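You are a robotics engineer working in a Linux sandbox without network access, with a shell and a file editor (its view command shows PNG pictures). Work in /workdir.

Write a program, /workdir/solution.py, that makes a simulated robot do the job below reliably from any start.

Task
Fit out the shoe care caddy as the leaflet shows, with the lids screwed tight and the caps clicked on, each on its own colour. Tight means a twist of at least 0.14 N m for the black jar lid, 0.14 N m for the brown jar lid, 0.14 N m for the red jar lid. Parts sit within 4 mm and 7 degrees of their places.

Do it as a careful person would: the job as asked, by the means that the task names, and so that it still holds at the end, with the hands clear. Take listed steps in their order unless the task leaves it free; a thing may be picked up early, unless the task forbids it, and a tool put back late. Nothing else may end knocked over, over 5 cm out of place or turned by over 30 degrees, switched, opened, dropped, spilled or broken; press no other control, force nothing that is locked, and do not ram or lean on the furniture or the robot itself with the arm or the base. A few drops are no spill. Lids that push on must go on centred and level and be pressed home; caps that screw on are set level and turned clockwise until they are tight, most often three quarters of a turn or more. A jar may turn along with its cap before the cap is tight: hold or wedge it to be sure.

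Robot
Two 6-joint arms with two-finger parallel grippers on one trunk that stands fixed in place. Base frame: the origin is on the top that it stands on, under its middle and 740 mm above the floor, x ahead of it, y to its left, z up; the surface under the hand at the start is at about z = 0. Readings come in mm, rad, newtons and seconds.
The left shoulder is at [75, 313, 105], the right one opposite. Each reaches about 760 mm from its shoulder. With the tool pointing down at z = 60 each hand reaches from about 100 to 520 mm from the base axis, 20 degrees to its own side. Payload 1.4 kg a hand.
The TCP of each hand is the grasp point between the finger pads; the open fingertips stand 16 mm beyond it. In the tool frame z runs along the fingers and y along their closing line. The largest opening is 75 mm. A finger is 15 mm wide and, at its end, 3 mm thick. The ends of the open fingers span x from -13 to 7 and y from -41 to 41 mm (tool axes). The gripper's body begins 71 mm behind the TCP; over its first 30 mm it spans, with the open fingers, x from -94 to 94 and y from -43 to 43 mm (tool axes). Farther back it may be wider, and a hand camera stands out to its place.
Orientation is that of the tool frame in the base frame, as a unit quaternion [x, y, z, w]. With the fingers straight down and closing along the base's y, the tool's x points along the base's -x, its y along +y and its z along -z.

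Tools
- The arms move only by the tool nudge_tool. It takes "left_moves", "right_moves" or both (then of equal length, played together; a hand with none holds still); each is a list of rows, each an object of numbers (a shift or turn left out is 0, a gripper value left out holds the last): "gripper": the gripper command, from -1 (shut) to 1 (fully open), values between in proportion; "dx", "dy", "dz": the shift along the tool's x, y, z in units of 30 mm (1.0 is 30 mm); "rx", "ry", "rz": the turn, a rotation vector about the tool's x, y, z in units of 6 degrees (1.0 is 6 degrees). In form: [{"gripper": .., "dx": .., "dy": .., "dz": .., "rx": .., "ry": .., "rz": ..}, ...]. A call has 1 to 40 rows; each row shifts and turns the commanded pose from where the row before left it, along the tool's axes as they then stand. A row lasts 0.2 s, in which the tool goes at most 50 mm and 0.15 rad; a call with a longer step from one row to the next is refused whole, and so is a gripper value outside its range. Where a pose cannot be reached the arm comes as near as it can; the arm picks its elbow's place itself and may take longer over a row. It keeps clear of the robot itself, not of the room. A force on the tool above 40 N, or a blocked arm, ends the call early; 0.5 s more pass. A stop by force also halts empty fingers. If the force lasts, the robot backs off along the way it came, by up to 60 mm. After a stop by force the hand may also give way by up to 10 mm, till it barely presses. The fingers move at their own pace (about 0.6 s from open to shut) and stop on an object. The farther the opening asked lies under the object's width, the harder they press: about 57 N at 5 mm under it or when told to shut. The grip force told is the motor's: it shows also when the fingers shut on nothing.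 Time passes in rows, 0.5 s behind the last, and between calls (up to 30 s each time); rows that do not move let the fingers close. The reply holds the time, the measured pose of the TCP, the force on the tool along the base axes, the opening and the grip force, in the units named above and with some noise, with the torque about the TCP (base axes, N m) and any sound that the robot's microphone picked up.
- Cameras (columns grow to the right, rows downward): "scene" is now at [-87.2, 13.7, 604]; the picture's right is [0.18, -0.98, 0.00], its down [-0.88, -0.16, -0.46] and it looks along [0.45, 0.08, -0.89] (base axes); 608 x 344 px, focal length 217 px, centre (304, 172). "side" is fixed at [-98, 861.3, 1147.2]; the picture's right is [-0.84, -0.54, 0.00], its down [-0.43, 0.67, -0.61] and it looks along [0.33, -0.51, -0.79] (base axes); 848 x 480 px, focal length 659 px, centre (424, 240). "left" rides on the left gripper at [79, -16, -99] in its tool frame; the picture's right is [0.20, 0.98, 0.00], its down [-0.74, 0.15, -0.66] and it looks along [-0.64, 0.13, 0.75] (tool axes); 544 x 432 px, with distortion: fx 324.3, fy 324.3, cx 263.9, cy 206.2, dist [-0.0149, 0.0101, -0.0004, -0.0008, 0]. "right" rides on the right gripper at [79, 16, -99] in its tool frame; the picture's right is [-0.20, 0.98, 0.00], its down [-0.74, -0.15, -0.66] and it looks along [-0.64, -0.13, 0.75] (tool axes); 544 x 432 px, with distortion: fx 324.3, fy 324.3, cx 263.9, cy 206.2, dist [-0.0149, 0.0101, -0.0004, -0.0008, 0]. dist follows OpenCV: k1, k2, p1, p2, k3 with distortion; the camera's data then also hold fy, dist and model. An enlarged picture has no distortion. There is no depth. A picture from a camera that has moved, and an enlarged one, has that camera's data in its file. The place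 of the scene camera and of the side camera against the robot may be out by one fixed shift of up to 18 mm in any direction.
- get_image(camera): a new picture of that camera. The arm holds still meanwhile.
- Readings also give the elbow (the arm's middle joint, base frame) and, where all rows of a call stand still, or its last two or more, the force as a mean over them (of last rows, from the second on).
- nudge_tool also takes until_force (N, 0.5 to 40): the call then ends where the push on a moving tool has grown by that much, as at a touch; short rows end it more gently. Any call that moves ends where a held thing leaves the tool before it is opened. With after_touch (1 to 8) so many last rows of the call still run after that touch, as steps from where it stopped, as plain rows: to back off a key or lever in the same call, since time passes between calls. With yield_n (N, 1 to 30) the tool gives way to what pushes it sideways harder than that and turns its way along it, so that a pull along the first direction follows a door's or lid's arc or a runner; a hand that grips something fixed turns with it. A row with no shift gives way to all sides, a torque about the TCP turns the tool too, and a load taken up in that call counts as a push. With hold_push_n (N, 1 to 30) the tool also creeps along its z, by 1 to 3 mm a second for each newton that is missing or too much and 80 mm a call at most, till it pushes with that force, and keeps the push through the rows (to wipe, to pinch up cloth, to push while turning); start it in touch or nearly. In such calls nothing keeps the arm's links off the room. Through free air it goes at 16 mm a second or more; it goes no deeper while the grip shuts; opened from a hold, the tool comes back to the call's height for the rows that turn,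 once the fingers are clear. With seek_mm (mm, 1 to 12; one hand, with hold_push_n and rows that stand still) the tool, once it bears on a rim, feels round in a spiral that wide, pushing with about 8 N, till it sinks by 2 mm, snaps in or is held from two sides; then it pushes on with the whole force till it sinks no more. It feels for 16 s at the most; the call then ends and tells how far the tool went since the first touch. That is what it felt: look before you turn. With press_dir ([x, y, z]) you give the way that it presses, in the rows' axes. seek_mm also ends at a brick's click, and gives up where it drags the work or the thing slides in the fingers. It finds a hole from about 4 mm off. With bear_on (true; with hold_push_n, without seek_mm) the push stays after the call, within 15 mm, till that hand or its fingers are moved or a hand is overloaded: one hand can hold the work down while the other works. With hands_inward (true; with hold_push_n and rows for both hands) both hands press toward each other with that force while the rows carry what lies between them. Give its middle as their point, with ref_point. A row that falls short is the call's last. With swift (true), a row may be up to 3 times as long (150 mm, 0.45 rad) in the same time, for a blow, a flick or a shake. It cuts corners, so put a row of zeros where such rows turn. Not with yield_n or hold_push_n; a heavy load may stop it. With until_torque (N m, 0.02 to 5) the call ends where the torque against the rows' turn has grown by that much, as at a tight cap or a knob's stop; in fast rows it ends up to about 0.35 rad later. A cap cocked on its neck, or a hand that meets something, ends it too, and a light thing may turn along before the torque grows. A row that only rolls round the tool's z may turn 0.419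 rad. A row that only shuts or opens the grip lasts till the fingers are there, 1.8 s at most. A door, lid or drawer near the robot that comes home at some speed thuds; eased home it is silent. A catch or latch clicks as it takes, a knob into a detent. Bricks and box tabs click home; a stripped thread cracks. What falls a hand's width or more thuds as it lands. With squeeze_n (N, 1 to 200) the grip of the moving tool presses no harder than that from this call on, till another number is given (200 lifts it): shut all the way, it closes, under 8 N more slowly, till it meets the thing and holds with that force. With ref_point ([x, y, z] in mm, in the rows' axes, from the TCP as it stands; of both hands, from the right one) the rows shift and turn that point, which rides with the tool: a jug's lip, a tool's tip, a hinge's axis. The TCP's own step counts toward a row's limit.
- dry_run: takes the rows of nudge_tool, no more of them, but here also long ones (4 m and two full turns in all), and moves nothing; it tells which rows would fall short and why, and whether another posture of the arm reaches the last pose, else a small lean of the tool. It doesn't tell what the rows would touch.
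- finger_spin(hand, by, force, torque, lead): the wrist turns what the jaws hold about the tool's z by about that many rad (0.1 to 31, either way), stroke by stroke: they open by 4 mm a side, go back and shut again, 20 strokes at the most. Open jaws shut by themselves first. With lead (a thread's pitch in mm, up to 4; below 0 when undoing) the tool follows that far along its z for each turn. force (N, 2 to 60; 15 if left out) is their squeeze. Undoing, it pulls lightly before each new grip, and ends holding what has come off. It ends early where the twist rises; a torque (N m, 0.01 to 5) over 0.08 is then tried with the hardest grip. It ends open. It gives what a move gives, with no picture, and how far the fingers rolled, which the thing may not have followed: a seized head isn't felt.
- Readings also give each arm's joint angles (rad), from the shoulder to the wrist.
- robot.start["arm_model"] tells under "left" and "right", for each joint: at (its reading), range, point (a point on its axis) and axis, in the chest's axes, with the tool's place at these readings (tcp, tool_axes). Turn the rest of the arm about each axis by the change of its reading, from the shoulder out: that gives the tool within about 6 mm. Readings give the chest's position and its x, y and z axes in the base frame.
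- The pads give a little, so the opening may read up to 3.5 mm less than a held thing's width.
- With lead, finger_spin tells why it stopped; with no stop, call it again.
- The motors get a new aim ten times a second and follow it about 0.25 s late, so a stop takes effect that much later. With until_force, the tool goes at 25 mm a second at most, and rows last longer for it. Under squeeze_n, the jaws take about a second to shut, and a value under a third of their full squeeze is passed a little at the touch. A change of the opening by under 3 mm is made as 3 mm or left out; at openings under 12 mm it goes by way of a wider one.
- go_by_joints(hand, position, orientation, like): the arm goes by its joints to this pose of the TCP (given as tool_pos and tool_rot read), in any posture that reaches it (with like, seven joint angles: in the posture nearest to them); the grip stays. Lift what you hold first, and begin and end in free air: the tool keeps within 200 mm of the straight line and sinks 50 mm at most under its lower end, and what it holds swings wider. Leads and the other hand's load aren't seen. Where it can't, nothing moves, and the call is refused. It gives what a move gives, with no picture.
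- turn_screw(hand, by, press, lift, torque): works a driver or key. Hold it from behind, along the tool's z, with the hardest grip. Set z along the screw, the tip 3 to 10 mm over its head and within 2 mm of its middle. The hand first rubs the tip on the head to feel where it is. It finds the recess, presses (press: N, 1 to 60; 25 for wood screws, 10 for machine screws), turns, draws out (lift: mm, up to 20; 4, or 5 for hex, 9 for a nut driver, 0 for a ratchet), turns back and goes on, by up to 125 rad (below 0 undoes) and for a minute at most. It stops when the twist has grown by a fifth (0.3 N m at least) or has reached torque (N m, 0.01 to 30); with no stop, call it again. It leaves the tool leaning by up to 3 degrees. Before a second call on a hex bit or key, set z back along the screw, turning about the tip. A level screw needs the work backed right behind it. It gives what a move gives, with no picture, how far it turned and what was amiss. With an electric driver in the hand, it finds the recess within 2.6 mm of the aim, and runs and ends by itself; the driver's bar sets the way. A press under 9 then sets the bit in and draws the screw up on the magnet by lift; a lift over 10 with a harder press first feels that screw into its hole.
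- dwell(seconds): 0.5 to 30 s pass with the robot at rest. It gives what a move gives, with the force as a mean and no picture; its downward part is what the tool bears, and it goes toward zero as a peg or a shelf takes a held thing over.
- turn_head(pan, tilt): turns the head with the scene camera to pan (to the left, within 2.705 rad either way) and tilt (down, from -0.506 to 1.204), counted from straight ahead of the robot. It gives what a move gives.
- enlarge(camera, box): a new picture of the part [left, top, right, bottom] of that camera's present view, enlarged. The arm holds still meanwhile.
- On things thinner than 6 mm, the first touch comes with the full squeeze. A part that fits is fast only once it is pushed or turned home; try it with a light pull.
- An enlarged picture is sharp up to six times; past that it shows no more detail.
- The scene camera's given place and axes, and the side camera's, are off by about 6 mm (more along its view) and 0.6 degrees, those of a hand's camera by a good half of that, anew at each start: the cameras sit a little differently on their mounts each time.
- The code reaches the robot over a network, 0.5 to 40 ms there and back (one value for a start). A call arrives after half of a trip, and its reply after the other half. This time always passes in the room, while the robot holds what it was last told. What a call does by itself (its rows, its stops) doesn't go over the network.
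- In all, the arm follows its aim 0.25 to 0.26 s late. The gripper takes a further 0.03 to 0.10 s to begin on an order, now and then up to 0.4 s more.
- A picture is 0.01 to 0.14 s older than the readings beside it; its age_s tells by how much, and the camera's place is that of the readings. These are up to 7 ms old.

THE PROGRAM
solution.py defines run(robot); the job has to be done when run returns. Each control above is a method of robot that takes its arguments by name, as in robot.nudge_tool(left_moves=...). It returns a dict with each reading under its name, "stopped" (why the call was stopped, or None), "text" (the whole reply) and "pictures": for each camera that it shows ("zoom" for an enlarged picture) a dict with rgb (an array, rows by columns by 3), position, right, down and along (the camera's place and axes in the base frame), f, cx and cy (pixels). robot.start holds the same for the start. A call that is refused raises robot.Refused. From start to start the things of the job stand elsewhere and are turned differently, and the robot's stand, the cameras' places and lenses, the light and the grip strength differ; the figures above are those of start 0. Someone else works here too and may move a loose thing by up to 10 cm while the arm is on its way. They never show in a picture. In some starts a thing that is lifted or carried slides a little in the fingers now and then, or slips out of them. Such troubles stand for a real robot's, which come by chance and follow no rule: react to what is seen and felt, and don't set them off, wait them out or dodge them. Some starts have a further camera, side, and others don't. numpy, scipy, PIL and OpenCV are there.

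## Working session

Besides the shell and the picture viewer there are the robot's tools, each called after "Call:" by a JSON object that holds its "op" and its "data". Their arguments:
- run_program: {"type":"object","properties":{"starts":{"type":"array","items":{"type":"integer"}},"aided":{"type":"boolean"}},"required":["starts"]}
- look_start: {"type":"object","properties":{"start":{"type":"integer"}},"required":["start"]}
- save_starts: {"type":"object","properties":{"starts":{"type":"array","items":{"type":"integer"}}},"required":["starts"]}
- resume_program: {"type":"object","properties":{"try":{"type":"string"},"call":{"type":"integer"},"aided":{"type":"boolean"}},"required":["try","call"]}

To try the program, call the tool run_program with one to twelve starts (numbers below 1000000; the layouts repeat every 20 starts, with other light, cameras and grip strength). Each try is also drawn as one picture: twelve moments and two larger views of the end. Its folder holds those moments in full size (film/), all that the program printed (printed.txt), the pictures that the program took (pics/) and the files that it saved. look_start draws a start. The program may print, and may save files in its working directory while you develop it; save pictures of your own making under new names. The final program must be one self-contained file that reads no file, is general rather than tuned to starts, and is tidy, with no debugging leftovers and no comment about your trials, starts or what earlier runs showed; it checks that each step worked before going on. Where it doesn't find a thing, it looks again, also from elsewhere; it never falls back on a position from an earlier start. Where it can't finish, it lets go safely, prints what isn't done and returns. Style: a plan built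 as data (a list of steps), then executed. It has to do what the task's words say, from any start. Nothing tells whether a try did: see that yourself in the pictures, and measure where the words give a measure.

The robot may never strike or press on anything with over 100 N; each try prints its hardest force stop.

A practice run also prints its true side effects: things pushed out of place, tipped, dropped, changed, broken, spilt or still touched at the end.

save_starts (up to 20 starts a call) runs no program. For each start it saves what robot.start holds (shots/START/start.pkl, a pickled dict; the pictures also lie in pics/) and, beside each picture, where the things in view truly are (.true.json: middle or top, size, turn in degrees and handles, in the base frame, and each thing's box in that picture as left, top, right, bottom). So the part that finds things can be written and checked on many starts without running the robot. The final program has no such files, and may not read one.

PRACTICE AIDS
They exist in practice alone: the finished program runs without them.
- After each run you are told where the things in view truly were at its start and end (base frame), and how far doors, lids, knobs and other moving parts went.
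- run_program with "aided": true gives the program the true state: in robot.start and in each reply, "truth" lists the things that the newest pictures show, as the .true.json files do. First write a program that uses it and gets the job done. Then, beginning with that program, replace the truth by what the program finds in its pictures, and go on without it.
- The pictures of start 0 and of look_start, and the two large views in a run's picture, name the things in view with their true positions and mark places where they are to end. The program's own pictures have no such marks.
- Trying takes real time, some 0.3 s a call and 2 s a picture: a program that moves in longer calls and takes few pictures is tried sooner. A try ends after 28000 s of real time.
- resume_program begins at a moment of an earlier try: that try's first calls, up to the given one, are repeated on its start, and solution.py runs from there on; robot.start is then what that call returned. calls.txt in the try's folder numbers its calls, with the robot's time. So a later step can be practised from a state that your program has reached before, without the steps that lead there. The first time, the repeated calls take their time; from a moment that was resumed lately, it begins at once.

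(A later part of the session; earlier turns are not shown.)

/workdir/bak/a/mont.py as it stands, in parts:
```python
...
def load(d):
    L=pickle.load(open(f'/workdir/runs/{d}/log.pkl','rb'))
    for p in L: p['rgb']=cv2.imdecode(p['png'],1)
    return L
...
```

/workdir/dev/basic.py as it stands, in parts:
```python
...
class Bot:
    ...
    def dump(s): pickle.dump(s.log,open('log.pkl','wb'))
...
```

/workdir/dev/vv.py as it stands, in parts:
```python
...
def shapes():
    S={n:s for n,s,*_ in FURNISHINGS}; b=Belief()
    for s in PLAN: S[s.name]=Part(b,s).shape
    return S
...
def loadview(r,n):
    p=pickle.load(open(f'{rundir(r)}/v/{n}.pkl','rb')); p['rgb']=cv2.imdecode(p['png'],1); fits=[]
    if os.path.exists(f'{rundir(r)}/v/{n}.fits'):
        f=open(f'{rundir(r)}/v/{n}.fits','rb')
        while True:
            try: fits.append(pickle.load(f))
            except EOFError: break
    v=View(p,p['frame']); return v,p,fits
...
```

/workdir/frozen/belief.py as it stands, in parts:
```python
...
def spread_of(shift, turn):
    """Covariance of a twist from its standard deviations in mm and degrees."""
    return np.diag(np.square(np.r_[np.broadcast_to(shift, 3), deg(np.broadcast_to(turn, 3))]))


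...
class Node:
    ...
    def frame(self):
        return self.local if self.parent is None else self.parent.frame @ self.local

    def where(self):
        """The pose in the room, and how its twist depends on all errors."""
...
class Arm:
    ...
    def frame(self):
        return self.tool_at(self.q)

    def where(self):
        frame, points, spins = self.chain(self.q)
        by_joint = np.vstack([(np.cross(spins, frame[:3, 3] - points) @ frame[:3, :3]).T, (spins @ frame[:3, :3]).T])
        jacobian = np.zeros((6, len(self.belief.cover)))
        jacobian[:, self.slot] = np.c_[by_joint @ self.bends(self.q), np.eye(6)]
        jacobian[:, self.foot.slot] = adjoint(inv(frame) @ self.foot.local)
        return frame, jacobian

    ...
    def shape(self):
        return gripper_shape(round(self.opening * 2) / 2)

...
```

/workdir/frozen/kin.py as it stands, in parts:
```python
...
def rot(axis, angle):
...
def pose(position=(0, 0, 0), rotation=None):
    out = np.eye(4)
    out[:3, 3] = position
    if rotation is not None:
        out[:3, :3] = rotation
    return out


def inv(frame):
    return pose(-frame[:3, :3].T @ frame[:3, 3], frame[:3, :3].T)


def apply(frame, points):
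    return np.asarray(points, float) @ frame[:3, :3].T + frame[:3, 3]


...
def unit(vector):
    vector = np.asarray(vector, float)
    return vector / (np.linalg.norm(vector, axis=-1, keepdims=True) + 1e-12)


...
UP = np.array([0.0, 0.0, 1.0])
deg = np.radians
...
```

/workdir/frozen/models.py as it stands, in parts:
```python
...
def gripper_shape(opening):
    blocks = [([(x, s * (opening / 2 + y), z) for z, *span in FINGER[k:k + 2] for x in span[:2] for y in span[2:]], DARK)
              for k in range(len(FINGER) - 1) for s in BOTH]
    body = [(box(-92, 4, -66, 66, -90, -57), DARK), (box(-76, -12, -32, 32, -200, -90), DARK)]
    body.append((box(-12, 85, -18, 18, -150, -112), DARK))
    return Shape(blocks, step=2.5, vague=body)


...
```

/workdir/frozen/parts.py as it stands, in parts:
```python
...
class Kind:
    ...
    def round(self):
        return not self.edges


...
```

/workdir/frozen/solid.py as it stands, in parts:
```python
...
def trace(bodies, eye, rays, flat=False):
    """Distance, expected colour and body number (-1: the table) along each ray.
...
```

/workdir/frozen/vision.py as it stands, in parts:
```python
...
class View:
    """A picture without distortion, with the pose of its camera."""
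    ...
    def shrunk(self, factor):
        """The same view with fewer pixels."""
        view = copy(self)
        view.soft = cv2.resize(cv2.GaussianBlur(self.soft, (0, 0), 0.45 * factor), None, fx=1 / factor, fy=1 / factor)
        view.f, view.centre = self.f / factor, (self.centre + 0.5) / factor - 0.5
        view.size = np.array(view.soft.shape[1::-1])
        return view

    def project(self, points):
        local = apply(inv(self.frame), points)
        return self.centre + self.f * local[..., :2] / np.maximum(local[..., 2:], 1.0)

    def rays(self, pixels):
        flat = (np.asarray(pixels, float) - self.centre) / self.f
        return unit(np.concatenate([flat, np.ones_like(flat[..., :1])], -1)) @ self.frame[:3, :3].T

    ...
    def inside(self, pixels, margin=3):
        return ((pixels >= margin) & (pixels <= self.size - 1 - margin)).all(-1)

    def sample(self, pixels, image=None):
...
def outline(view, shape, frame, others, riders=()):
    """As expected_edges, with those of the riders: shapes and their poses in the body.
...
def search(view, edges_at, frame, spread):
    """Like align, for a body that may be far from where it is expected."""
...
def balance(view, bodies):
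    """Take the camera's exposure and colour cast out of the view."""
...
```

View /workdir/pics/m1.png

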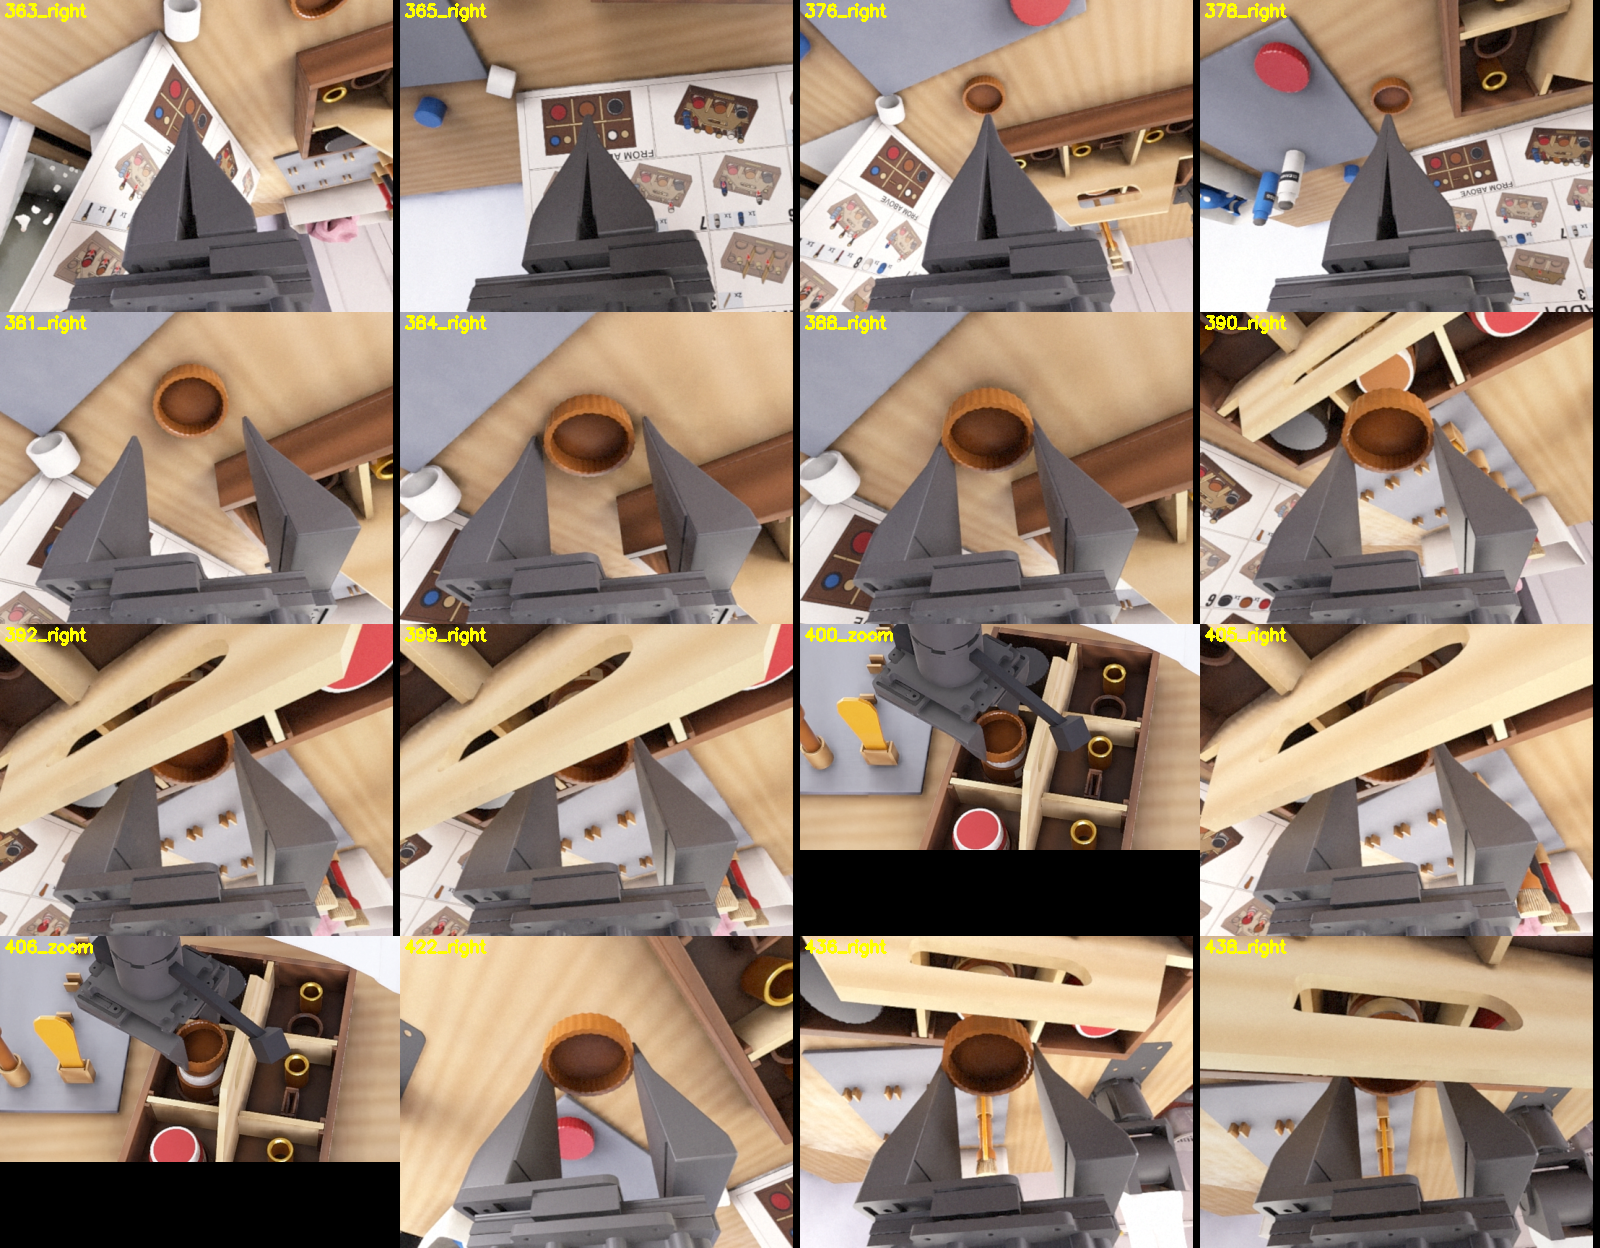

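View /workdir/pics/m.png

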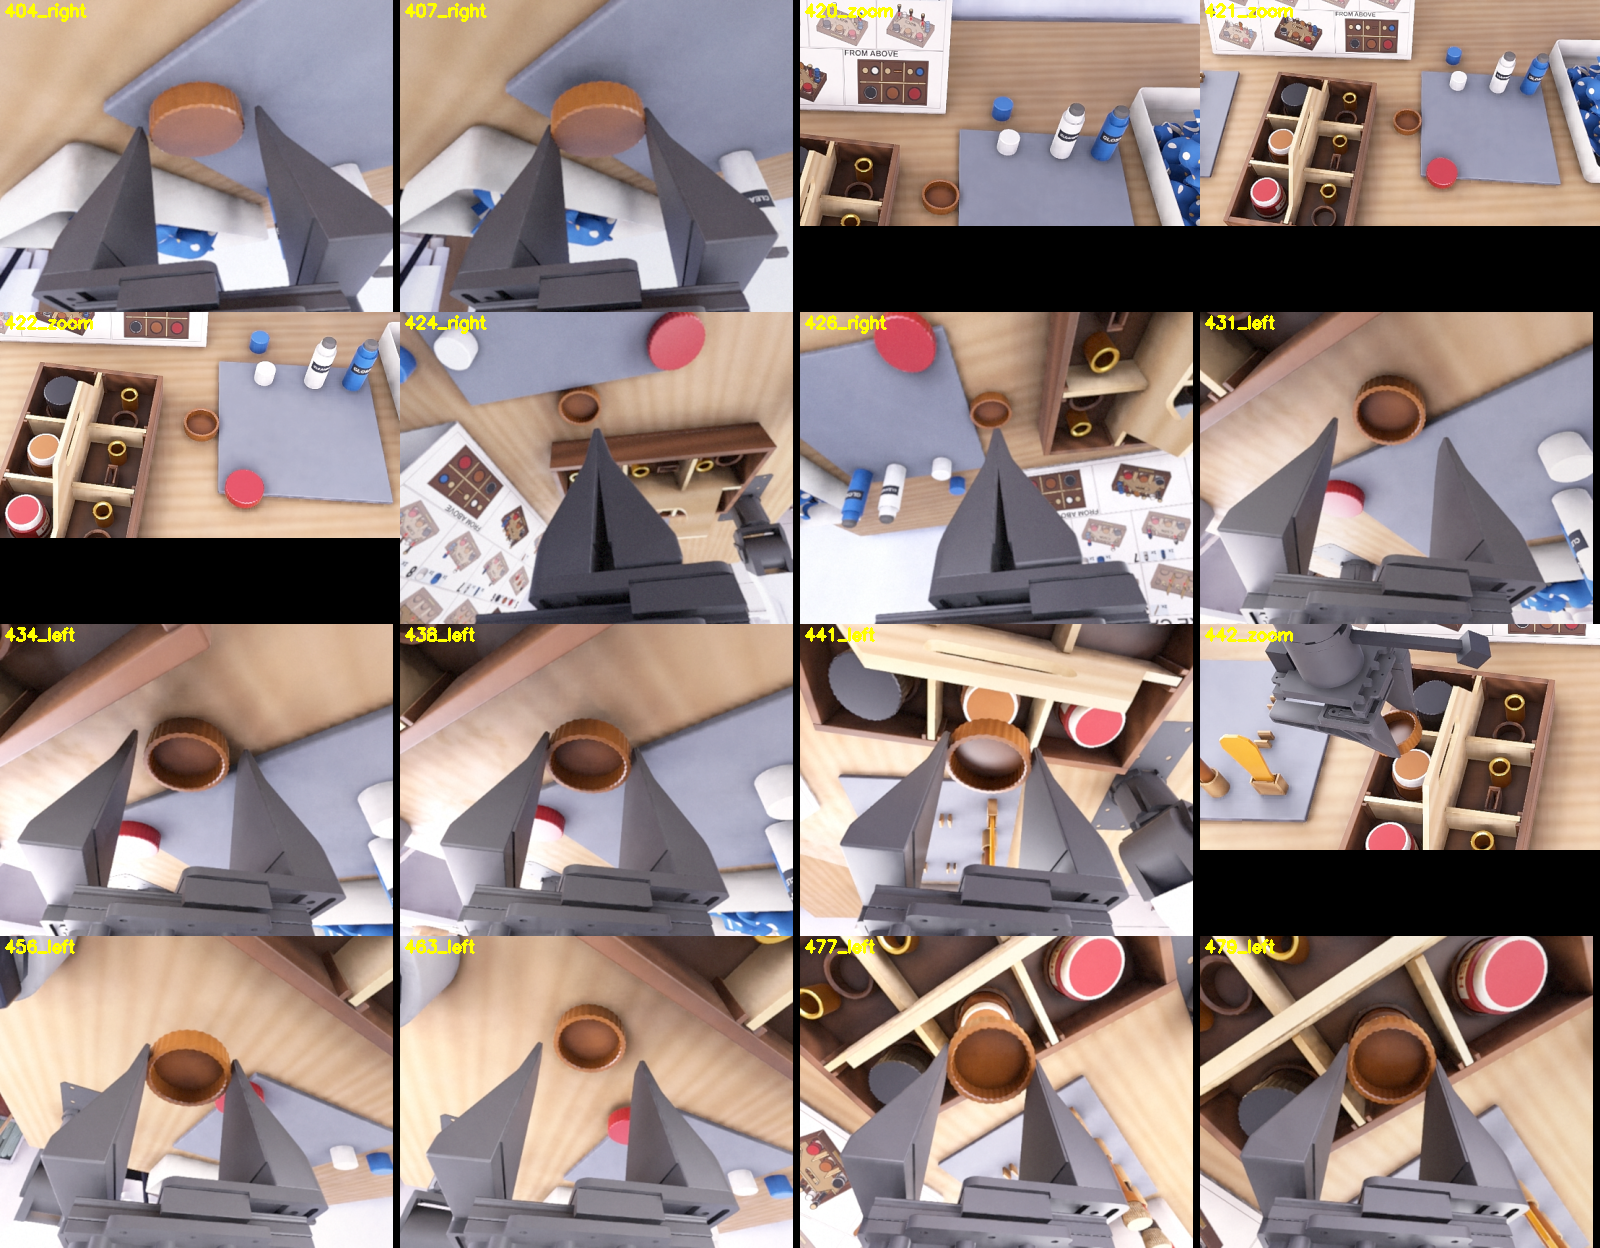

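```bash
cd /workdir/runs; grep -H "^found .* lid\|^missing .* lid" 04*/log.txt 03*/log.txt | sed -E 's/ +/ /g; s/\/log.txt:/ /' | cut -c1-150 | tail -40; cat ../dev/vv.py | head -40; python - <<'EOF'
import pickle
p=pickle.load(open('/workdir/runs/049_start76/v/100.pkl','rb')); T=p['truth']; T=T['things'] if isinstance(T,dict) else T
print([t for t in T if 'lid' in t['name']][:1])
EOF
```

```text
042_start24 missing brown lid [306.0, 478.0, 31.0] y82 t0 [312.0, 480.0, 62.0] y13 t180
042_start24 found brown lid True [331.01 478.72 15.47] [-0. -0. 1.]
042_start24 missing red lid [219.0, 441.0, 31.0] y-86 t0 [319.0, 411.0, 33.0] y-145 t121
042_start24 found red lid False [524. -54. 25.97] [ 0.31 0.95 -0. ]
042_start24 missing brown lid [306.0, 478.0, 31.0] y82 t0 [312.0, 480.0, 62.0] y13 t180
042_start24 found brown lid False [188. 340. 27.95] [ 0.33 0.94 -0.08]
042_start24 missing red lid [219.0, 441.0, 31.0] y-86 t0 [319.0, 411.0, 33.0] y-145 t121
042_start24 found red lid False [528. -54. 26.84] [-0.18 0.94 -0.29]
042_start24 missing brown lid [306.0, 478.0, 31.0] y82 t0 [312.0, 480.0, 62.0] y13 t180
042_start24 found brown lid True [333.64 492.56 15.51] [ 0. -0. 1.]
042_start24 missing red lid [219.0, 441.0, 31.0] y-86 t0 [319.0, 411.0, 33.0] y-145 t121
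042_start24 found red lid False [528. -54. 26.84] [-0.18 0.94 -0.29]
042_start33 missing brown lid [302.0, -19.0, 31.0] y10 t0 [264.0, -378.0, 16.0] y-90 t0
042_start33 found brown lid True [ 247.47 -381.37 15.5 ] [0. 0. 1.]
042_start33 missing black lid [210.0, 1.0, 31.0] y-28 t0 [278.0, -141.0, 8.0] y61 t180
042_start33 found black lid True [ 263.98 -145.01 6.43] [-0.33 0.58 0.74]
042_start33 missing brown lid [302.0, -19.0, 31.0] y10 t0 [264.0, -378.0, 16.0] y-90 t0
042_start33 found brown lid True [ 311.41 -201.07 15.5 ] [0. 0. 1.]
042_start33 missing red lid [395.0, -41.0, 31.0] y-128 t0 [224.0, -199.0, 15.0] y5 t17
042_start33 found red lid True [350.94 -80.66 57.42] [0.05 0.08 1. ]
043_start43 missing brown lid [265.0, 167.0, 31.0] y117 t0 [310.0, -273.0, 16.0] y-93 t0
043_start43 found brown lid True [ 316.99 -275.38 15.5 ] [0. 0. 1.]
043_start44 missing brown lid [284.0, 180.0, 31.0] y-130 t0 [244.0, -273.0, 16.0] y11 t0
043_start44 found brown lid True [ 240.3 -273.83 15.5 ] [0. 0. 1.]
043_start47 missing brown lid [251.0, 39.0, 31.0] y50 t0 [239.0, -401.0, 16.0] y-114 t0
043_start47 found brown lid True [ 231.69 -402.85 15.5 ] [ 0. -0. 1.]
043_start53 missing brown lid [302.0, -18.0, 31.0] y10 t0 [317.0, -236.0, 16.0] y-131 t0
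043_start53 found brown lid True [ 329.18 -236.35 15.5 ] [0. 0. 1.]
047_start49 missing red lid [234.0, 97.0, 31.0] y45 t0 [306.0, -146.0, 16.0] y7 t0
047_start49 found red lid True [ 312.09 -141.06 15.5 ] [0. 0. 1.]
047_start56 missing black lid [225.0, 206.0, 31.0] y-80 t0 [319.0, -222.0, 16.0] y-116 t0
047_start56 found black lid True [ 324.87 -220.73 15.53] [-0. -0. 1.]
038_start16 missing black lid [224.0, 206.0, 31.0] y-80 t0 [327.0, -215.0, 16.0] y-113 t0
038_start16 found black lid True [ 318.09 -225.32 8. ] [-0. -0. 1.]
038_start19 missing black lid [350.0, 167.0, 31.0] y-158 t0 [323.0, -203.0, 16.0] y-98 t0
038_start19 found black lid True [ 332.36 -200.67 8. ] [ 0. -0. 1.]
039_start16 missing black lid [224.0, 207.0, 31.0] y-80 t0 [308.0, -258.0, 16.0] y-117 t0
039_start16 found black lid True [ 295.9 -267.05 8. ] [ 0. -0. 1.]
039_start17 missing black lid [409.0, 112.0, 31.0] y-170 t0 [347.0, -239.0, 16.0] y-39 t0
039_start17 found black lid True [ 349.63 -235.08 8. ] [-0. 0. 1.]
"""vv.py run views cols scale [crop] : overlay logged views (last good fit per thing, else belief)"""
from dbg import *
from survey import *
import glob
D.on=False
def shapes():
    S={n:s for n,s,*_ in FURNISHINGS}; b=Belief()
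    for s in PLAN: S[s.name]=Part(b,s).shape
    return S
def rundir(r): return sorted(glob.glob(f'/workdir/runs/{r}*'),key=len)[0]
def loadview(r,n):
    p=pickle.load(open(f'{rundir(r)}/v/{n}.pkl','rb')); p['rgb']=cv2.imdecode(p['png'],1); fits=[]
    if os.path.exists(f'{rundir(r)}/v/{n}.fits'):
        f=open(f'{rundir(r)}/v/{n}.fits','rb')
        while True:
            try: fits.append(pickle.load(f))
            except EOFError: break
    v=View(p,p['frame']); return v,p,fits
def show(r,n,scale,crop=None,raw=False):
    v,p,fits=loadview(r,n); S=shapes()
    B={k:(S[k],f) for k,f in p['things'].items()}
    for h,(f,o,_) in p['arms'].items(): B[h]=(gripper_shape(round(o)),f); S[h]=B[h][0]
    best={}
    for name,rel,sh,cnt,prior in fits:
        if cnt and sh>=best.get(name,0)-0.02: best[name]=sh; B[name]=(S[name],v.frame@rel)
    names=list(B); balance(v,list(B.values()))
    return overlay(v,list(B.values()),draw=[] if raw else [names.index(k) for k in best],scale=scale,crop=crop)
if __name__=='__main__':
    a=sys.argv; ns=eval(a[2]); crop=eval(a[5]) if len(a)>5 else None
    montage([show(a[1],abs(n),float(a[4]),crop,n<0) for n in ns],int(a[3]),labels=ns)
[{'name': 'black jar lid', 'centre': [228.0, 206.0, 51.0], 'size': [52.0, 52.0, 15.0], 'yaw': -54.0, 'tilt': 0, 'foot_top_z': [43.0, 58.0]}]
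```

```bash
cd /workdir/dev; cat drop.py | head -50; sed -n 8,60p vision.py; cat > lidset.py <<'EOF'
from vv import *
import sys, multiprocessing as mp
S=shapes()
def grab(v,fr,B):
    """polar samples of the face turned to the camera"""
    eye=v.frame[:3,3]; facing=unit(apply(inv(fr),eye)-[0,0,7.5])[2]; ang=deg(np.arange(0,360,10))
    rad=np.arange(1,27.1,1.0)
    rings=apply(fr,[[(r*np.cos(a),r*np.sin(a),15*(facing>0)) for a in ang] for r in rad])
    px,reach=v.project(rings),np.linalg.norm(rings-eye,axis=-1)
    depths=trace(B,eye,v.rays(px.reshape(-1,2)))[0].reshape(reach.shape)
    seen=v.inside(px)&(depths>reach-2)
    loc=apply(inv(fr),eye)
    return dict(col=v.sample(px),seen=seen,facing=facing,scale=v.f/reach.mean(),eye=loc)
def one(r):
    out=[]
    for f in glob.glob(f'/workdir/runs/{r}/v/*.fits'):
        n=int(f.split('/')[-1][:-5]); fits=[]
        with open(f,'rb') as h:
            while True:
                try: fits.append(pickle.load(h))
                except EOFError: break
        L={x[0]:x for x in sorted(fits,key=lambda x:x[2]) if x[0].endswith(' lid') and x[2]>0.5 and x[3]>25}
        if not L: continue
        v,p,_=loadview(r,n); T=p['truth']
        T=(T['things'] if isinstance(T,dict) else T) or []
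        done=False
        for name,x in L.items():
            fr=v.frame@x[1]
            jar=p['things'].get(name.replace('lid','jar'))
            if jar is not None and np.linalg.norm(apply(inv(jar),fr[:3,3])-[0,0,36])<4: continue
            B=[(S[k],g) for k,g in p['things'].items() if k!=name]+[(gripper_shape(round(o)),g) for h,(g,o,_) in p['arms'].items()]
            if not done: balance(v,B+[(S[name],fr)]); done=True
            t=[t for t in T if t['name']==name.replace(' lid',' jar lid')]
            d=grab(v,fr,B); d.update(run=r,n=n,name=name,share=x[2],tilt=t[0]['tilt'] if t else None,up=fr[2,2],hand=abs(v.f-324)<8); out.append(d)
    return out
if __name__=='__main__':
    runs=[os.path.basename(d) for pat in('049_*','047_*','042_start24','042_start33') for d in glob.glob('/workdir/runs/'+pat)]
    with mp.Pool(2) as P: R=sum(P.map(one,runs,1),[])
    pickle.dump(R,open('/tmp/lids.pkl','wb')); print(len(R),len(runs),sum(1 for d in R if (d['tilt'] or 0)>120))
EOF
OMP_NUM_THREADS=1 timeout 200 python lidset.py
```

```text
"""Practice only: lets each part fall once on its way, to test the recovery."""
from job import *
import traceback
class Clumsy(Job):
    def screw(self,lid): pass
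    def bring(self,part,leg):
        self.dropping = part if part.name in self.todrop else None
        try: super().bring(part,leg)
        finally: self.dropping=None
    def follow(self,arm,stations,grip=None,pace=40.0):
        part=getattr(self,'dropping',None)
        if not part: return super().follow(arm,stations,grip,pace)
        self.dropping=None; self.todrop.remove(part.name); poses=[]
        for a,b in zip([arm.q,*stations],stations): poses+=eased(lambda s:forward(arm.hand,a+s*(b-a)),pace)
        poses=poses[:int(self.rng.integers(7,16))]; rows=rows_between([arm.aimed,*poses])
        rows[max(len(rows)-3,0)]['gripper']=min(1.0,(arm.opening+14)/37.5-1)
        self.call('nudge_tool',**{arm.hand+'_moves':rows}); arm.aimed=poses[-1]
        log('DROP',part.name,len(rows),arm.frame[:3,3])
        self.grip(arm,0)
        raise RuntimeError('not dropped')
def dropping(robot,names,steps=PLAN,job=None):
    if job is None:
        job=Clumsy(Counted(robot)); job.survey(); checkpoint(job,'survey')
    job.__class__=Clumsy; job.todrop=list(names); job.rng=np.random.default_rng(int(abs(robot.start['left_tool_pos'][0])*10))
    for step in steps:
        part=job.things[step.name]; base=job.things[step.base]
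        if part.done or isinstance(base,Part) and not base.done: continue
        c=D.calls
        try: job.install(part); log('RESULT ok',part.name,D.calls-c)
        except Exception as e:
            log('RESULT FAIL',part.name,D.calls-c,repr(e),'' if isinstance(e,Trouble) else traceback.format_exc())
            try: job.finish()
            except Exception: log(traceback.format_exc())
            if any(a.load for a in job.arms): break
    job.finish()
SHEEN = np.array([0, 10, 20])  # what the room's light may add to the colour of a glossy thing


class View:
    """A picture without distortion, with the pose of its camera."""

    def __init__(self, picture, frame=None):
        rgb = np.ascontiguousarray(picture["rgb"])
        self.f, self.centre = picture["f"], np.array([picture["cx"], picture["cy"]]) - 0.5
        if picture.get("dist") is not None:
            lens, plain = (np.array([[self.f, 0, self.centre[0]], [0, fy, self.centre[1]], [0, 0, 1]])
                           for fy in (picture.get("fy") or self.f, self.f))
            maps = cv2.initUndistortRectifyMap(lens, np.array(picture["dist"], float), None, plain,
                                               rgb.shape[1::-1], cv2.CV_32FC1)
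            rgb = cv2.remap(rgb, *maps, cv2.INTER_CUBIC, borderMode=cv2.BORDER_REPLICATE)
        self.rgb, self.size = rgb, np.array(rgb.shape[1::-1])
        self.soft = cv2.GaussianBlur(rgb.astype(np.float32), (0, 0), 0.7)
        self.told = pose(picture["position"], Rotation.from_matrix(
            np.array([picture["right"], picture["down"], picture["along"]]).T).as_matrix())
        self.frame = self.told if frame is None else frame

    def shrunk(self, factor):
        """The same view with fewer pixels."""
        view = copy(self)
        view.soft = cv2.resize(cv2.GaussianBlur(self.soft, (0, 0), 0.45 * factor), None, fx=1 / factor, fy=1 / factor)
        view.f, view.centre = self.f / factor, (self.centre + 0.5) / factor - 0.5
        view.size = np.array(view.soft.shape[1::-1])
        return view

    def project(self, points):
        local = apply(inv(self.frame), points)
        return self.centre + self.f * local[..., :2] / np.maximum(local[..., 2:], 1.0)

    def rays(self, pixels):
        flat = (np.asarray(pixels, float) - self.centre) / self.f
        return unit(np.concatenate([flat, np.ones_like(flat[..., :1])], -1)) @ self.frame[:3, :3].T

    def on_level(self, pixels, z):
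        rays = self.rays(pixels)
        return self.frame[:3, 3] + rays * (z - self.frame[2, 3]) / rays[..., 2:]

    def inside(self, pixels, margin=3):
        return ((pixels >= margin) & (pixels <= self.size - 1 - margin)).all(-1)

    def sample(self, pixels, image=None):
        flat = np.asarray(pixels, np.float32).reshape(-1, 2)
        padded = np.zeros(((len(flat) // 1024 + 1) * 1024, 2), np.float32)
        padded[:len(flat)] = flat
        out = cv2.remap(self.soft if image is None else image, padded.reshape(-1, 1024, 2), None,
                        cv2.INTER_LINEAR, borderMode=cv2.BORDER_REPLICATE)
        return out.reshape(len(padded), -1)[:len(flat)].reshape(np.shape(pixels)[:-1] + (3,))


Traceback (most recent call last):
  File "/workdir/dev/lidset.py", line 1, in <module>
    from vv import *
  File "/workdir/dev/vv.py", line 2, in <module>
    from dbg import *
  File "/workdir/dev/dbg.py", line 2, in <module>
    from mont import *
  File "/workdir/dev/mont.py", line 2, in <module>
    r=sys.argv[1]; ns=eval(sys.argv[2]); cols=int(sys.argv[3]); w=int(sys.argv[4]) if len(sys.argv)>4 else 400
      ~~~~~~~~^^^
IndexError: list index out of range
```

```bash
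cd /workdir/dev; mv mont.py pm.py; cat > mont.py <<'EOF'
import cv2, numpy as np
def montage(ims,cols,labels=None,out='/workdir/pics/m.png'):
    h,w=max(i.shape[0] for i in ims),max(i.shape[1] for i in ims); C=[]
    for k,im in enumerate(ims):
        c=np.zeros((h,w,3),np.uint8); c[:im.shape[0],:im.shape[1]]=im
        if labels is not None: cv2.putText(c,str(labels[k]),(4,16),0,0.55,(255,255,0),2)
        C.append(c)
    while len(C)%cols: C.append(C[0]*0)
    cv2.imwrite(out,np.vstack([np.hstack(C[i:i+cols]) for i in range(0,len(C),cols)])[...,::-1])
EOF
cat > lidset2.py <<'EOF'
from lidset import *
import json
from PIL import Image
# montage pixel (centre of the open face) and width, at 400 px per picture
H={'051_start101':[(376,183,95,41),(378,192,95,39),(381,190,90,75),(384,189,132,90),(388,189,122,90),(390,188,124,90),(422,188,126,90),(436,189,124,90)],
   '051_start103':[(424,179,96,41),(426,191,99,41),(431,189,103,72),(434,187,139,84),(438,189,139,84),(441,188,139,84),(456,188,137,84),(463,190,108,71),(477,191,126,86),(479,191,126,86),(421,207,118,28),(422,201,109,34),(420,140,192,37)]}
R=[];ims=[]
for r,L in H.items():
    for n,x,y,w in L:
        f=glob.glob(f'/workdir/runs/{r}/pics/{n:03d}_*.png')[0]; p=json.load(open(f[:-4]+'.json')); p['rgb']=np.array(Image.open(f).convert('RGB'))
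        v=View(p); s=min(400/p['rgb'].shape[1],312/p['rgb'].shape[0]); px=np.array([x,y])/s; z=v.f*52/(w/s)
        c=apply(v.frame,np.r_[(px-v.centre)/v.f*z,z]); sh=S['brown lid']; best=None
        for fr in (pose(c-15*UP),pose(c,rot('x',np.pi))):
            vv=v.shrunk(v.f/z/2.2) if v.f/z>2.64 else v
            ft=search(vv,lambda place:outline(vv,sh,place,[]),fr,spread_of([5,5,5],[4,4,0.01]))
            print(r[-3:],n,fr[2,2],round(ft.share,2),ft.count,end=' | ')
            d=grab(v,ft.frame,[]); d.update(run=r,n=n,name='brown lid',share=ft.share,tilt=180,up=ft.frame[2,2],hand=abs(v.f-324)<8); R.append(d)
        print()
pickle.dump(R,open('/tmp/lids2.pkl','wb'))
EOF
export OMP_NUM_THREADS=1; timeout 200 python lidset.py; python lidset2.py
```

```text
805 22 81
101 376 1.0 0.0 0 | 101 376 -1.0 0.0 0 | 
101 378 1.0 0.0 0 | 101 378 -1.0 0.0 0 | 
101 381 1.0 0.8 79 | 101 381 -1.0 0.64 58 | 
101 384 1.0 0.79 64 | 101 384 -1.0 0.44 72 | 
101 388 1.0 0.67 169 | 101 388 -1.0 0.65 84 | 
101 390 1.0 0.57 166 | 101 390 -1.0 0.58 84 | 
101 422 1.0 0.64 189 | 101 422 -1.0 0.64 81 | 
101 436 1.0 0.72 156 | 101 436 -1.0 0.71 85 | 
103 424 1.0 0.87 15 | 103 424 -1.0 0.64 45 | 
103 426 1.0 0.84 85 | 103 426 -1.0 0.59 71 | 
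103 431 1.0 0.74 147 | 103 431 -1.0 0.6 78 | 
103 434 1.0 0.74 129 | 103 434 -1.0 0.58 83 | 
103 438 1.0 0.69 154 | 103 438 -1.0 0.71 83 | 
103 441 1.0 0.56 175 | 103 441 -1.0 0.43 83 | 
103 456 1.0 0.76 155 | 103 456 -1.0 0.8 83 | 
103 463 1.0 0.77 147 | 103 463 -1.0 0.69 71 | 
103 477 1.0 0.66 186 | 103 477 -1.0 0.83 83 | 
103 479 1.0 0.68 220 | 103 479 -1.0 0.52 65 | 
103 421 1.0 0.9 183 | 103 421 -1.0 0.69 75 | 
103 422 1.0 0.0 0 | 103 422 -1.0 0.0 0 | 
103 420 1.0 0.93 88 | 103 420 -1.0 0.69 74 | 
```

```bash
cd /workdir/dev; cat > lidfeat.py <<'EOF'
import pickle,numpy as np
np.set_printoptions(precision=3,suppress=True,linewidth=200)
R=pickle.load(open('/tmp/lids.pkl','rb'))+pickle.load(open('/tmp/lids2.pkl','rb'))
ang=np.radians(np.arange(0,360,10)); rad=np.arange(1,27.1,1.0)
X,Y=np.outer(rad,np.cos(ang)),np.outer(rad,np.sin(ang))
def rough(d,rmax=22,rmin=4,order=2,q=None):
    m=d['seen']&(rad[:,None]<=rmax)&(rad[:,None]>=rmin)
    if m.sum()<0.7*36*((rad<=rmax)&(rad>=rmin)).sum(): return None
    L=np.log(d['col'].mean(-1)+25)[m]; x,y=X[m]/20,Y[m]/20
    A=np.stack([x**i*y**j for i in range(order+1) for j in range(order+1-i)],1)
    res=L-A@np.linalg.lstsq(A,L,rcond=None)[0]
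    return res.std() if q is None else np.percentile(np.abs(res),q)
if __name__=='__main__':
  for kw in (dict(),dict(order=1),dict(order=1,q=50),dict(q=50),dict(q=75),dict(rmax=21,rmin=10,q=60),dict(rmax=23,rmin=10,q=60),dict(order=3,q=60)):
    print(kw)
    for lab,sel in (('closed',lambda d:d['tilt'] is not None and d['tilt']<50),('open',lambda d:(d['tilt'] or 0)>130)):
        for col in ('black','brown','red'):
            F=[rough(d,**kw) for d in R if sel(d) and d['name'].startswith(col) and abs(d['facing'])>0.35 and d['scale']>0.7 and d['share']>0.55]
            F=np.array([f for f in F if f is not None])
            if len(F): print('  ',lab,col,len(F),np.percentile(F,[0,5,25,50,75,95,99,100]))
EOF
python lidfeat.py
```

```text
{}
   closed black 186 [0.005 0.007 0.01  0.015 0.022 0.105 0.176 0.181]
   closed brown 182 [0.004 0.005 0.008 0.013 0.031 0.057 0.085 0.097]
   closed red 195 [0.003 0.005 0.007 0.01  0.023 0.041 0.078 0.087]
   open black 42 [0.047 0.053 0.111 0.148 0.149 0.167 0.182 0.183]
   open brown 46 [0.07  0.11  0.132 0.147 0.167 0.188 0.251 0.283]
{'order': 1}
   closed black 186 [0.005 0.007 0.012 0.02  0.043 0.14  0.243 0.398]
   closed brown 182 [0.004 0.006 0.01  0.016 0.049 0.084 0.108 0.159]
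   closed red 195 [0.004 0.005 0.008 0.011 0.046 0.079 0.092 0.097]
   open black 42 [0.062 0.066 0.138 0.158 0.174 0.178 0.224 0.249]
   open brown 46 [0.118 0.128 0.156 0.165 0.189 0.21  0.374 0.41 ]
{'order': 1, 'q': 50}
   closed black 186 [0.003 0.005 0.008 0.013 0.025 0.095 0.151 0.321]
   closed brown 182 [0.003 0.004 0.006 0.01  0.023 0.037 0.054 0.127]
   closed red 195 [0.003 0.003 0.005 0.007 0.021 0.039 0.05  0.06 ]
   open black 42 [0.038 0.041 0.053 0.087 0.104 0.111 0.135 0.152]
   open brown 46 [0.062 0.071 0.095 0.11  0.126 0.159 0.319 0.35 ]
{'q': 50}
   closed black 186 [0.003 0.004 0.006 0.01  0.014 0.037 0.08  0.146]
   closed brown 182 [0.003 0.004 0.005 0.008 0.015 0.03  0.041 0.049]
   closed red 195 [0.002 0.003 0.004 0.007 0.013 0.023 0.039 0.05 ]
   open black 42 [0.024 0.032 0.035 0.039 0.056 0.087 0.088 0.088]
   open brown 46 [0.028 0.048 0.068 0.085 0.106 0.135 0.169 0.192]
{'q': 75}
   closed black 186 [0.006 0.008 0.011 0.017 0.024 0.06  0.151 0.222]
   closed brown 182 [0.005 0.006 0.009 0.014 0.027 0.047 0.068 0.073]
   closed red 195 [0.004 0.005 0.007 0.011 0.023 0.04  0.067 0.076]
   open black 42 [0.049 0.053 0.071 0.073 0.097 0.134 0.143 0.147]
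   open brown 46 [0.062 0.089 0.117 0.133 0.157 0.203 0.292 0.348]
{'rmax': 21, 'rmin': 10, 'q': 60}
   closed black 184 [0.004 0.006 0.008 0.013 0.017 0.056 0.12  0.135]
   closed brown 178 [0.003 0.004 0.006 0.01  0.021 0.04  0.052 0.056]
   closed red 193 [0.002 0.003 0.005 0.008 0.017 0.032 0.051 0.057]
   open black 42 [0.033 0.039 0.042 0.046 0.073 0.089 0.107 0.115]
   open brown 46 [0.051 0.066 0.09  0.105 0.119 0.155 0.229 0.263]
{'rmax': 23, 'rmin': 10, 'q': 60}
   closed black 184 [0.005 0.006 0.009 0.013 0.021 0.056 0.143 0.152]
   closed brown 177 [0.004 0.005 0.007 0.011 0.026 0.046 0.059 0.062]
   closed red 191 [0.003 0.004 0.006 0.008 0.02  0.036 0.047 0.078]
   open black 42 [0.052 0.059 0.083 0.108 0.111 0.159 0.188 0.198]
   open brown 46 [0.069 0.113 0.124 0.142 0.168 0.202 0.257 0.284]
{'order': 3, 'q': 60}
   closed black 186 [0.004 0.005 0.007 0.01  0.016 0.042 0.086 0.119]
   closed brown 182 [0.003 0.004 0.006 0.01  0.015 0.028 0.038 0.039]
   closed red 195 [0.003 0.003 0.005 0.008 0.013 0.021 0.03  0.041]
   open black 42 [0.02  0.022 0.045 0.058 0.062 0.086 0.088 0.089]
   open brown 46 [0.039 0.049 0.057 0.074 0.089 0.118 0.173 0.216]
```

```bash
cd /workdir/dev; cat > lidshow.py <<'EOF'
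from lidfeat import *
import cv2
from mont import montage
ok=lambda d:abs(d['facing'])>0.35 and d['scale']>0.7 and d['share']>0.55 and rough(d) is not None
C=sorted([d for d in R if ok(d) and d['tilt'] is not None and d['tilt']<50],key=lambda d:-rough(d,rmax=23,rmin=10,q=60))[:36]
O=sorted([d for d in R if ok(d) and (d['tilt'] or 0)>130],key=lambda d:rough(d,rmax=23,rmin=10,q=60))[::2][:36]
def img(d):
    g=np.mgrid[-27:27:0.45,-27:27:0.45]; r=np.hypot(*g); a=np.arctan2(g[0],g[1])+np.arctan2(d['eye'][1],d['eye'][0])
    c=(d['col']*np.where(d['seen'],1,0.0)[...,None]).astype(np.float32); c=np.concatenate([c,c[:,:1]],1)
    im=cv2.remap(c,(np.degrees(a)%360/10).astype(np.float32),(r-1).astype(np.float32),cv2.INTER_LINEAR)
    im=(255*(np.clip(im,0,255)/255)**0.6).astype(np.uint8); return im
montage([img(d) for d in C+O],12,labels=[f"{d['run'][-2:]}/{d['n']}{'h' if d['hand'] else ''}" for d in C+O])
EOF
python lidshow.py
```

```text
Traceback (most recent call last):
  File "/workdir/dev/lidshow.py", line 5, in <module>
    C=sorted([d for d in R if ok(d) and d['tilt'] is not None and d['tilt']<50],key=lambda d:-rough(d,rmax=23,rmin=10,q=60))[:36]
      ~~~~~~^^^^^^^^^^^^^^^^^^^^^^^^^^^^^^^^^^^^^^^^^^^^^^^^^^^^^^^^^^^^^^^^^^^^^^^^^^^^^^^^^^^^^^^^^^^^^^^^^^^^^^^^^^^^^^^^
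  File "/workdir/dev/lidshow.py", line 5, in <lambda>
    C=sorted([d for d in R if ok(d) and d['tilt'] is not None and d['tilt']<50],key=lambda d:-rough(d,rmax=23,rmin=10,q=60))[:36]
                                                                                             ^^^^^^^^^^^^^^^^^^^^^^^^^^^^^^
TypeError: bad operand type for unary -: 'NoneType'
```

View /workdir/pics/m.png

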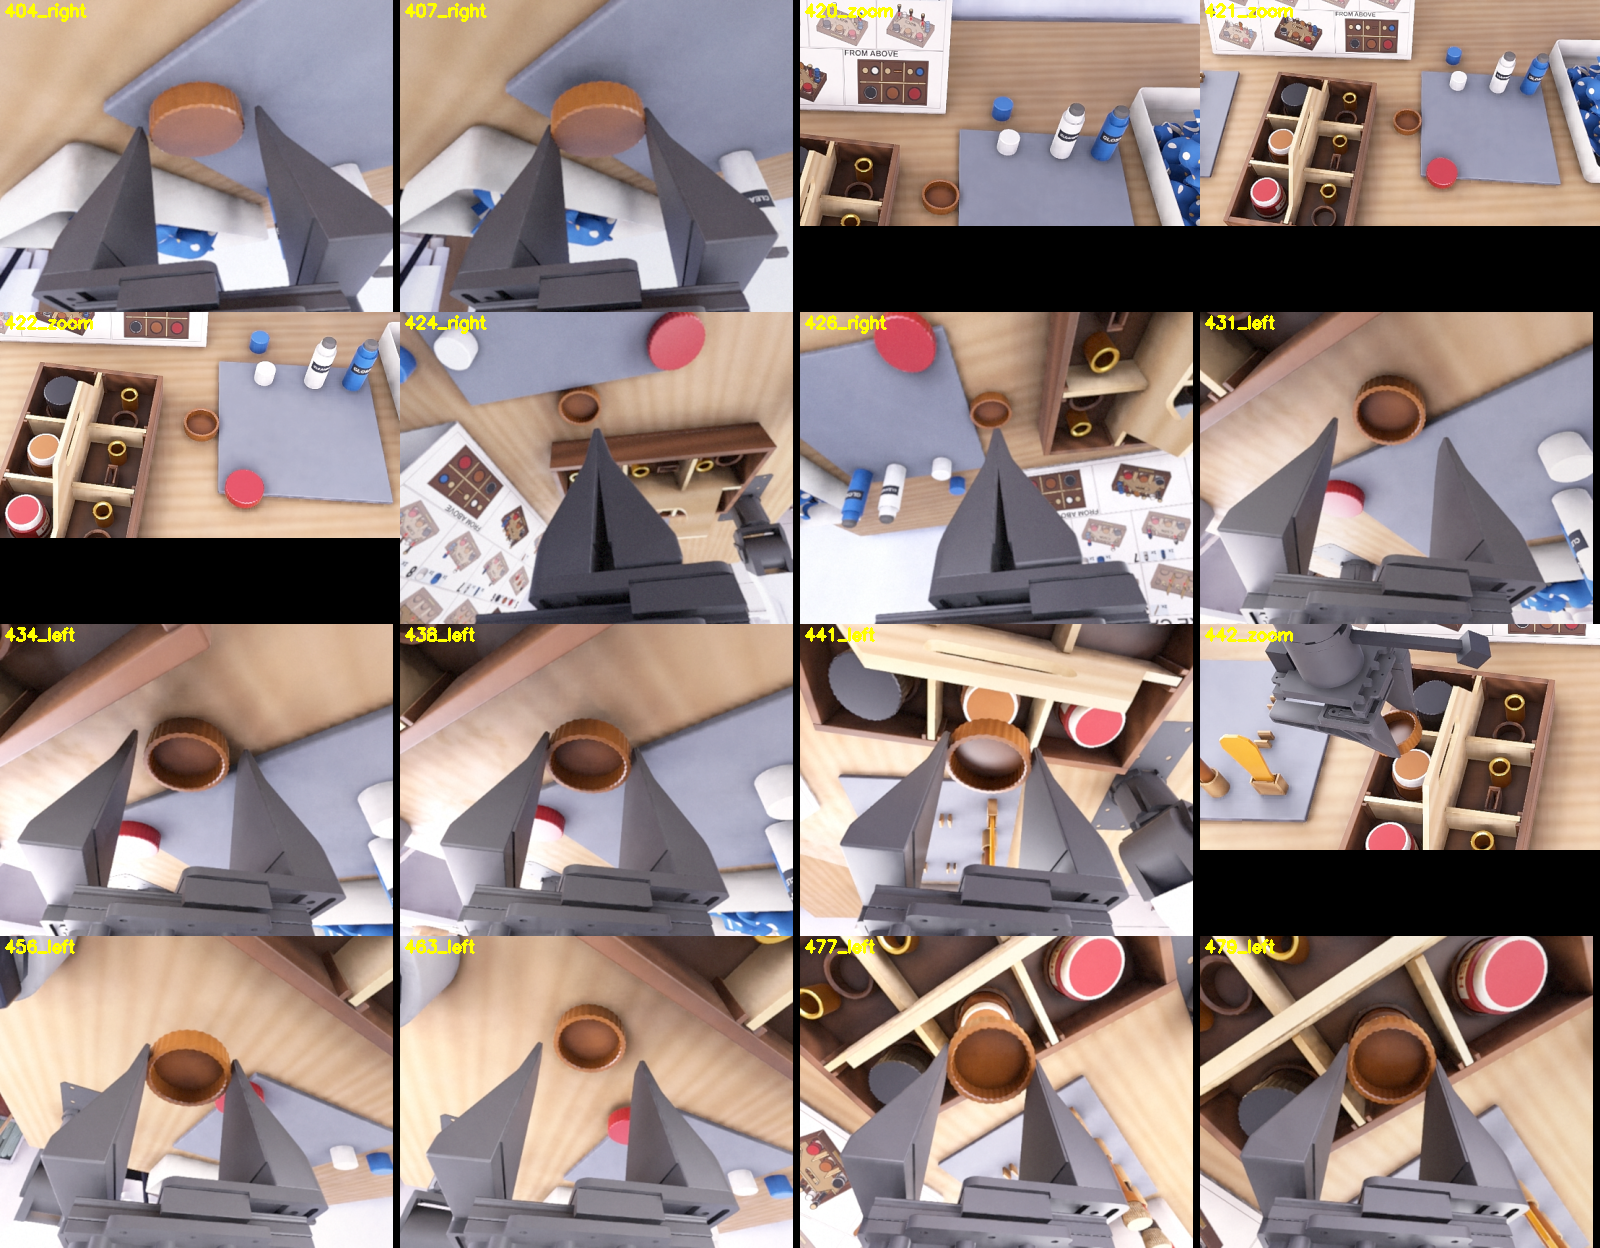

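```bash
cd /workdir/dev; sed -i 's/and rough(d) is not None/and rough(d,rmax=23,rmin=10) is not None/' lidshow.py; python lidshow.py && cp ../pics/m.png ../pics/m2.png
```

```text
(no output)
```

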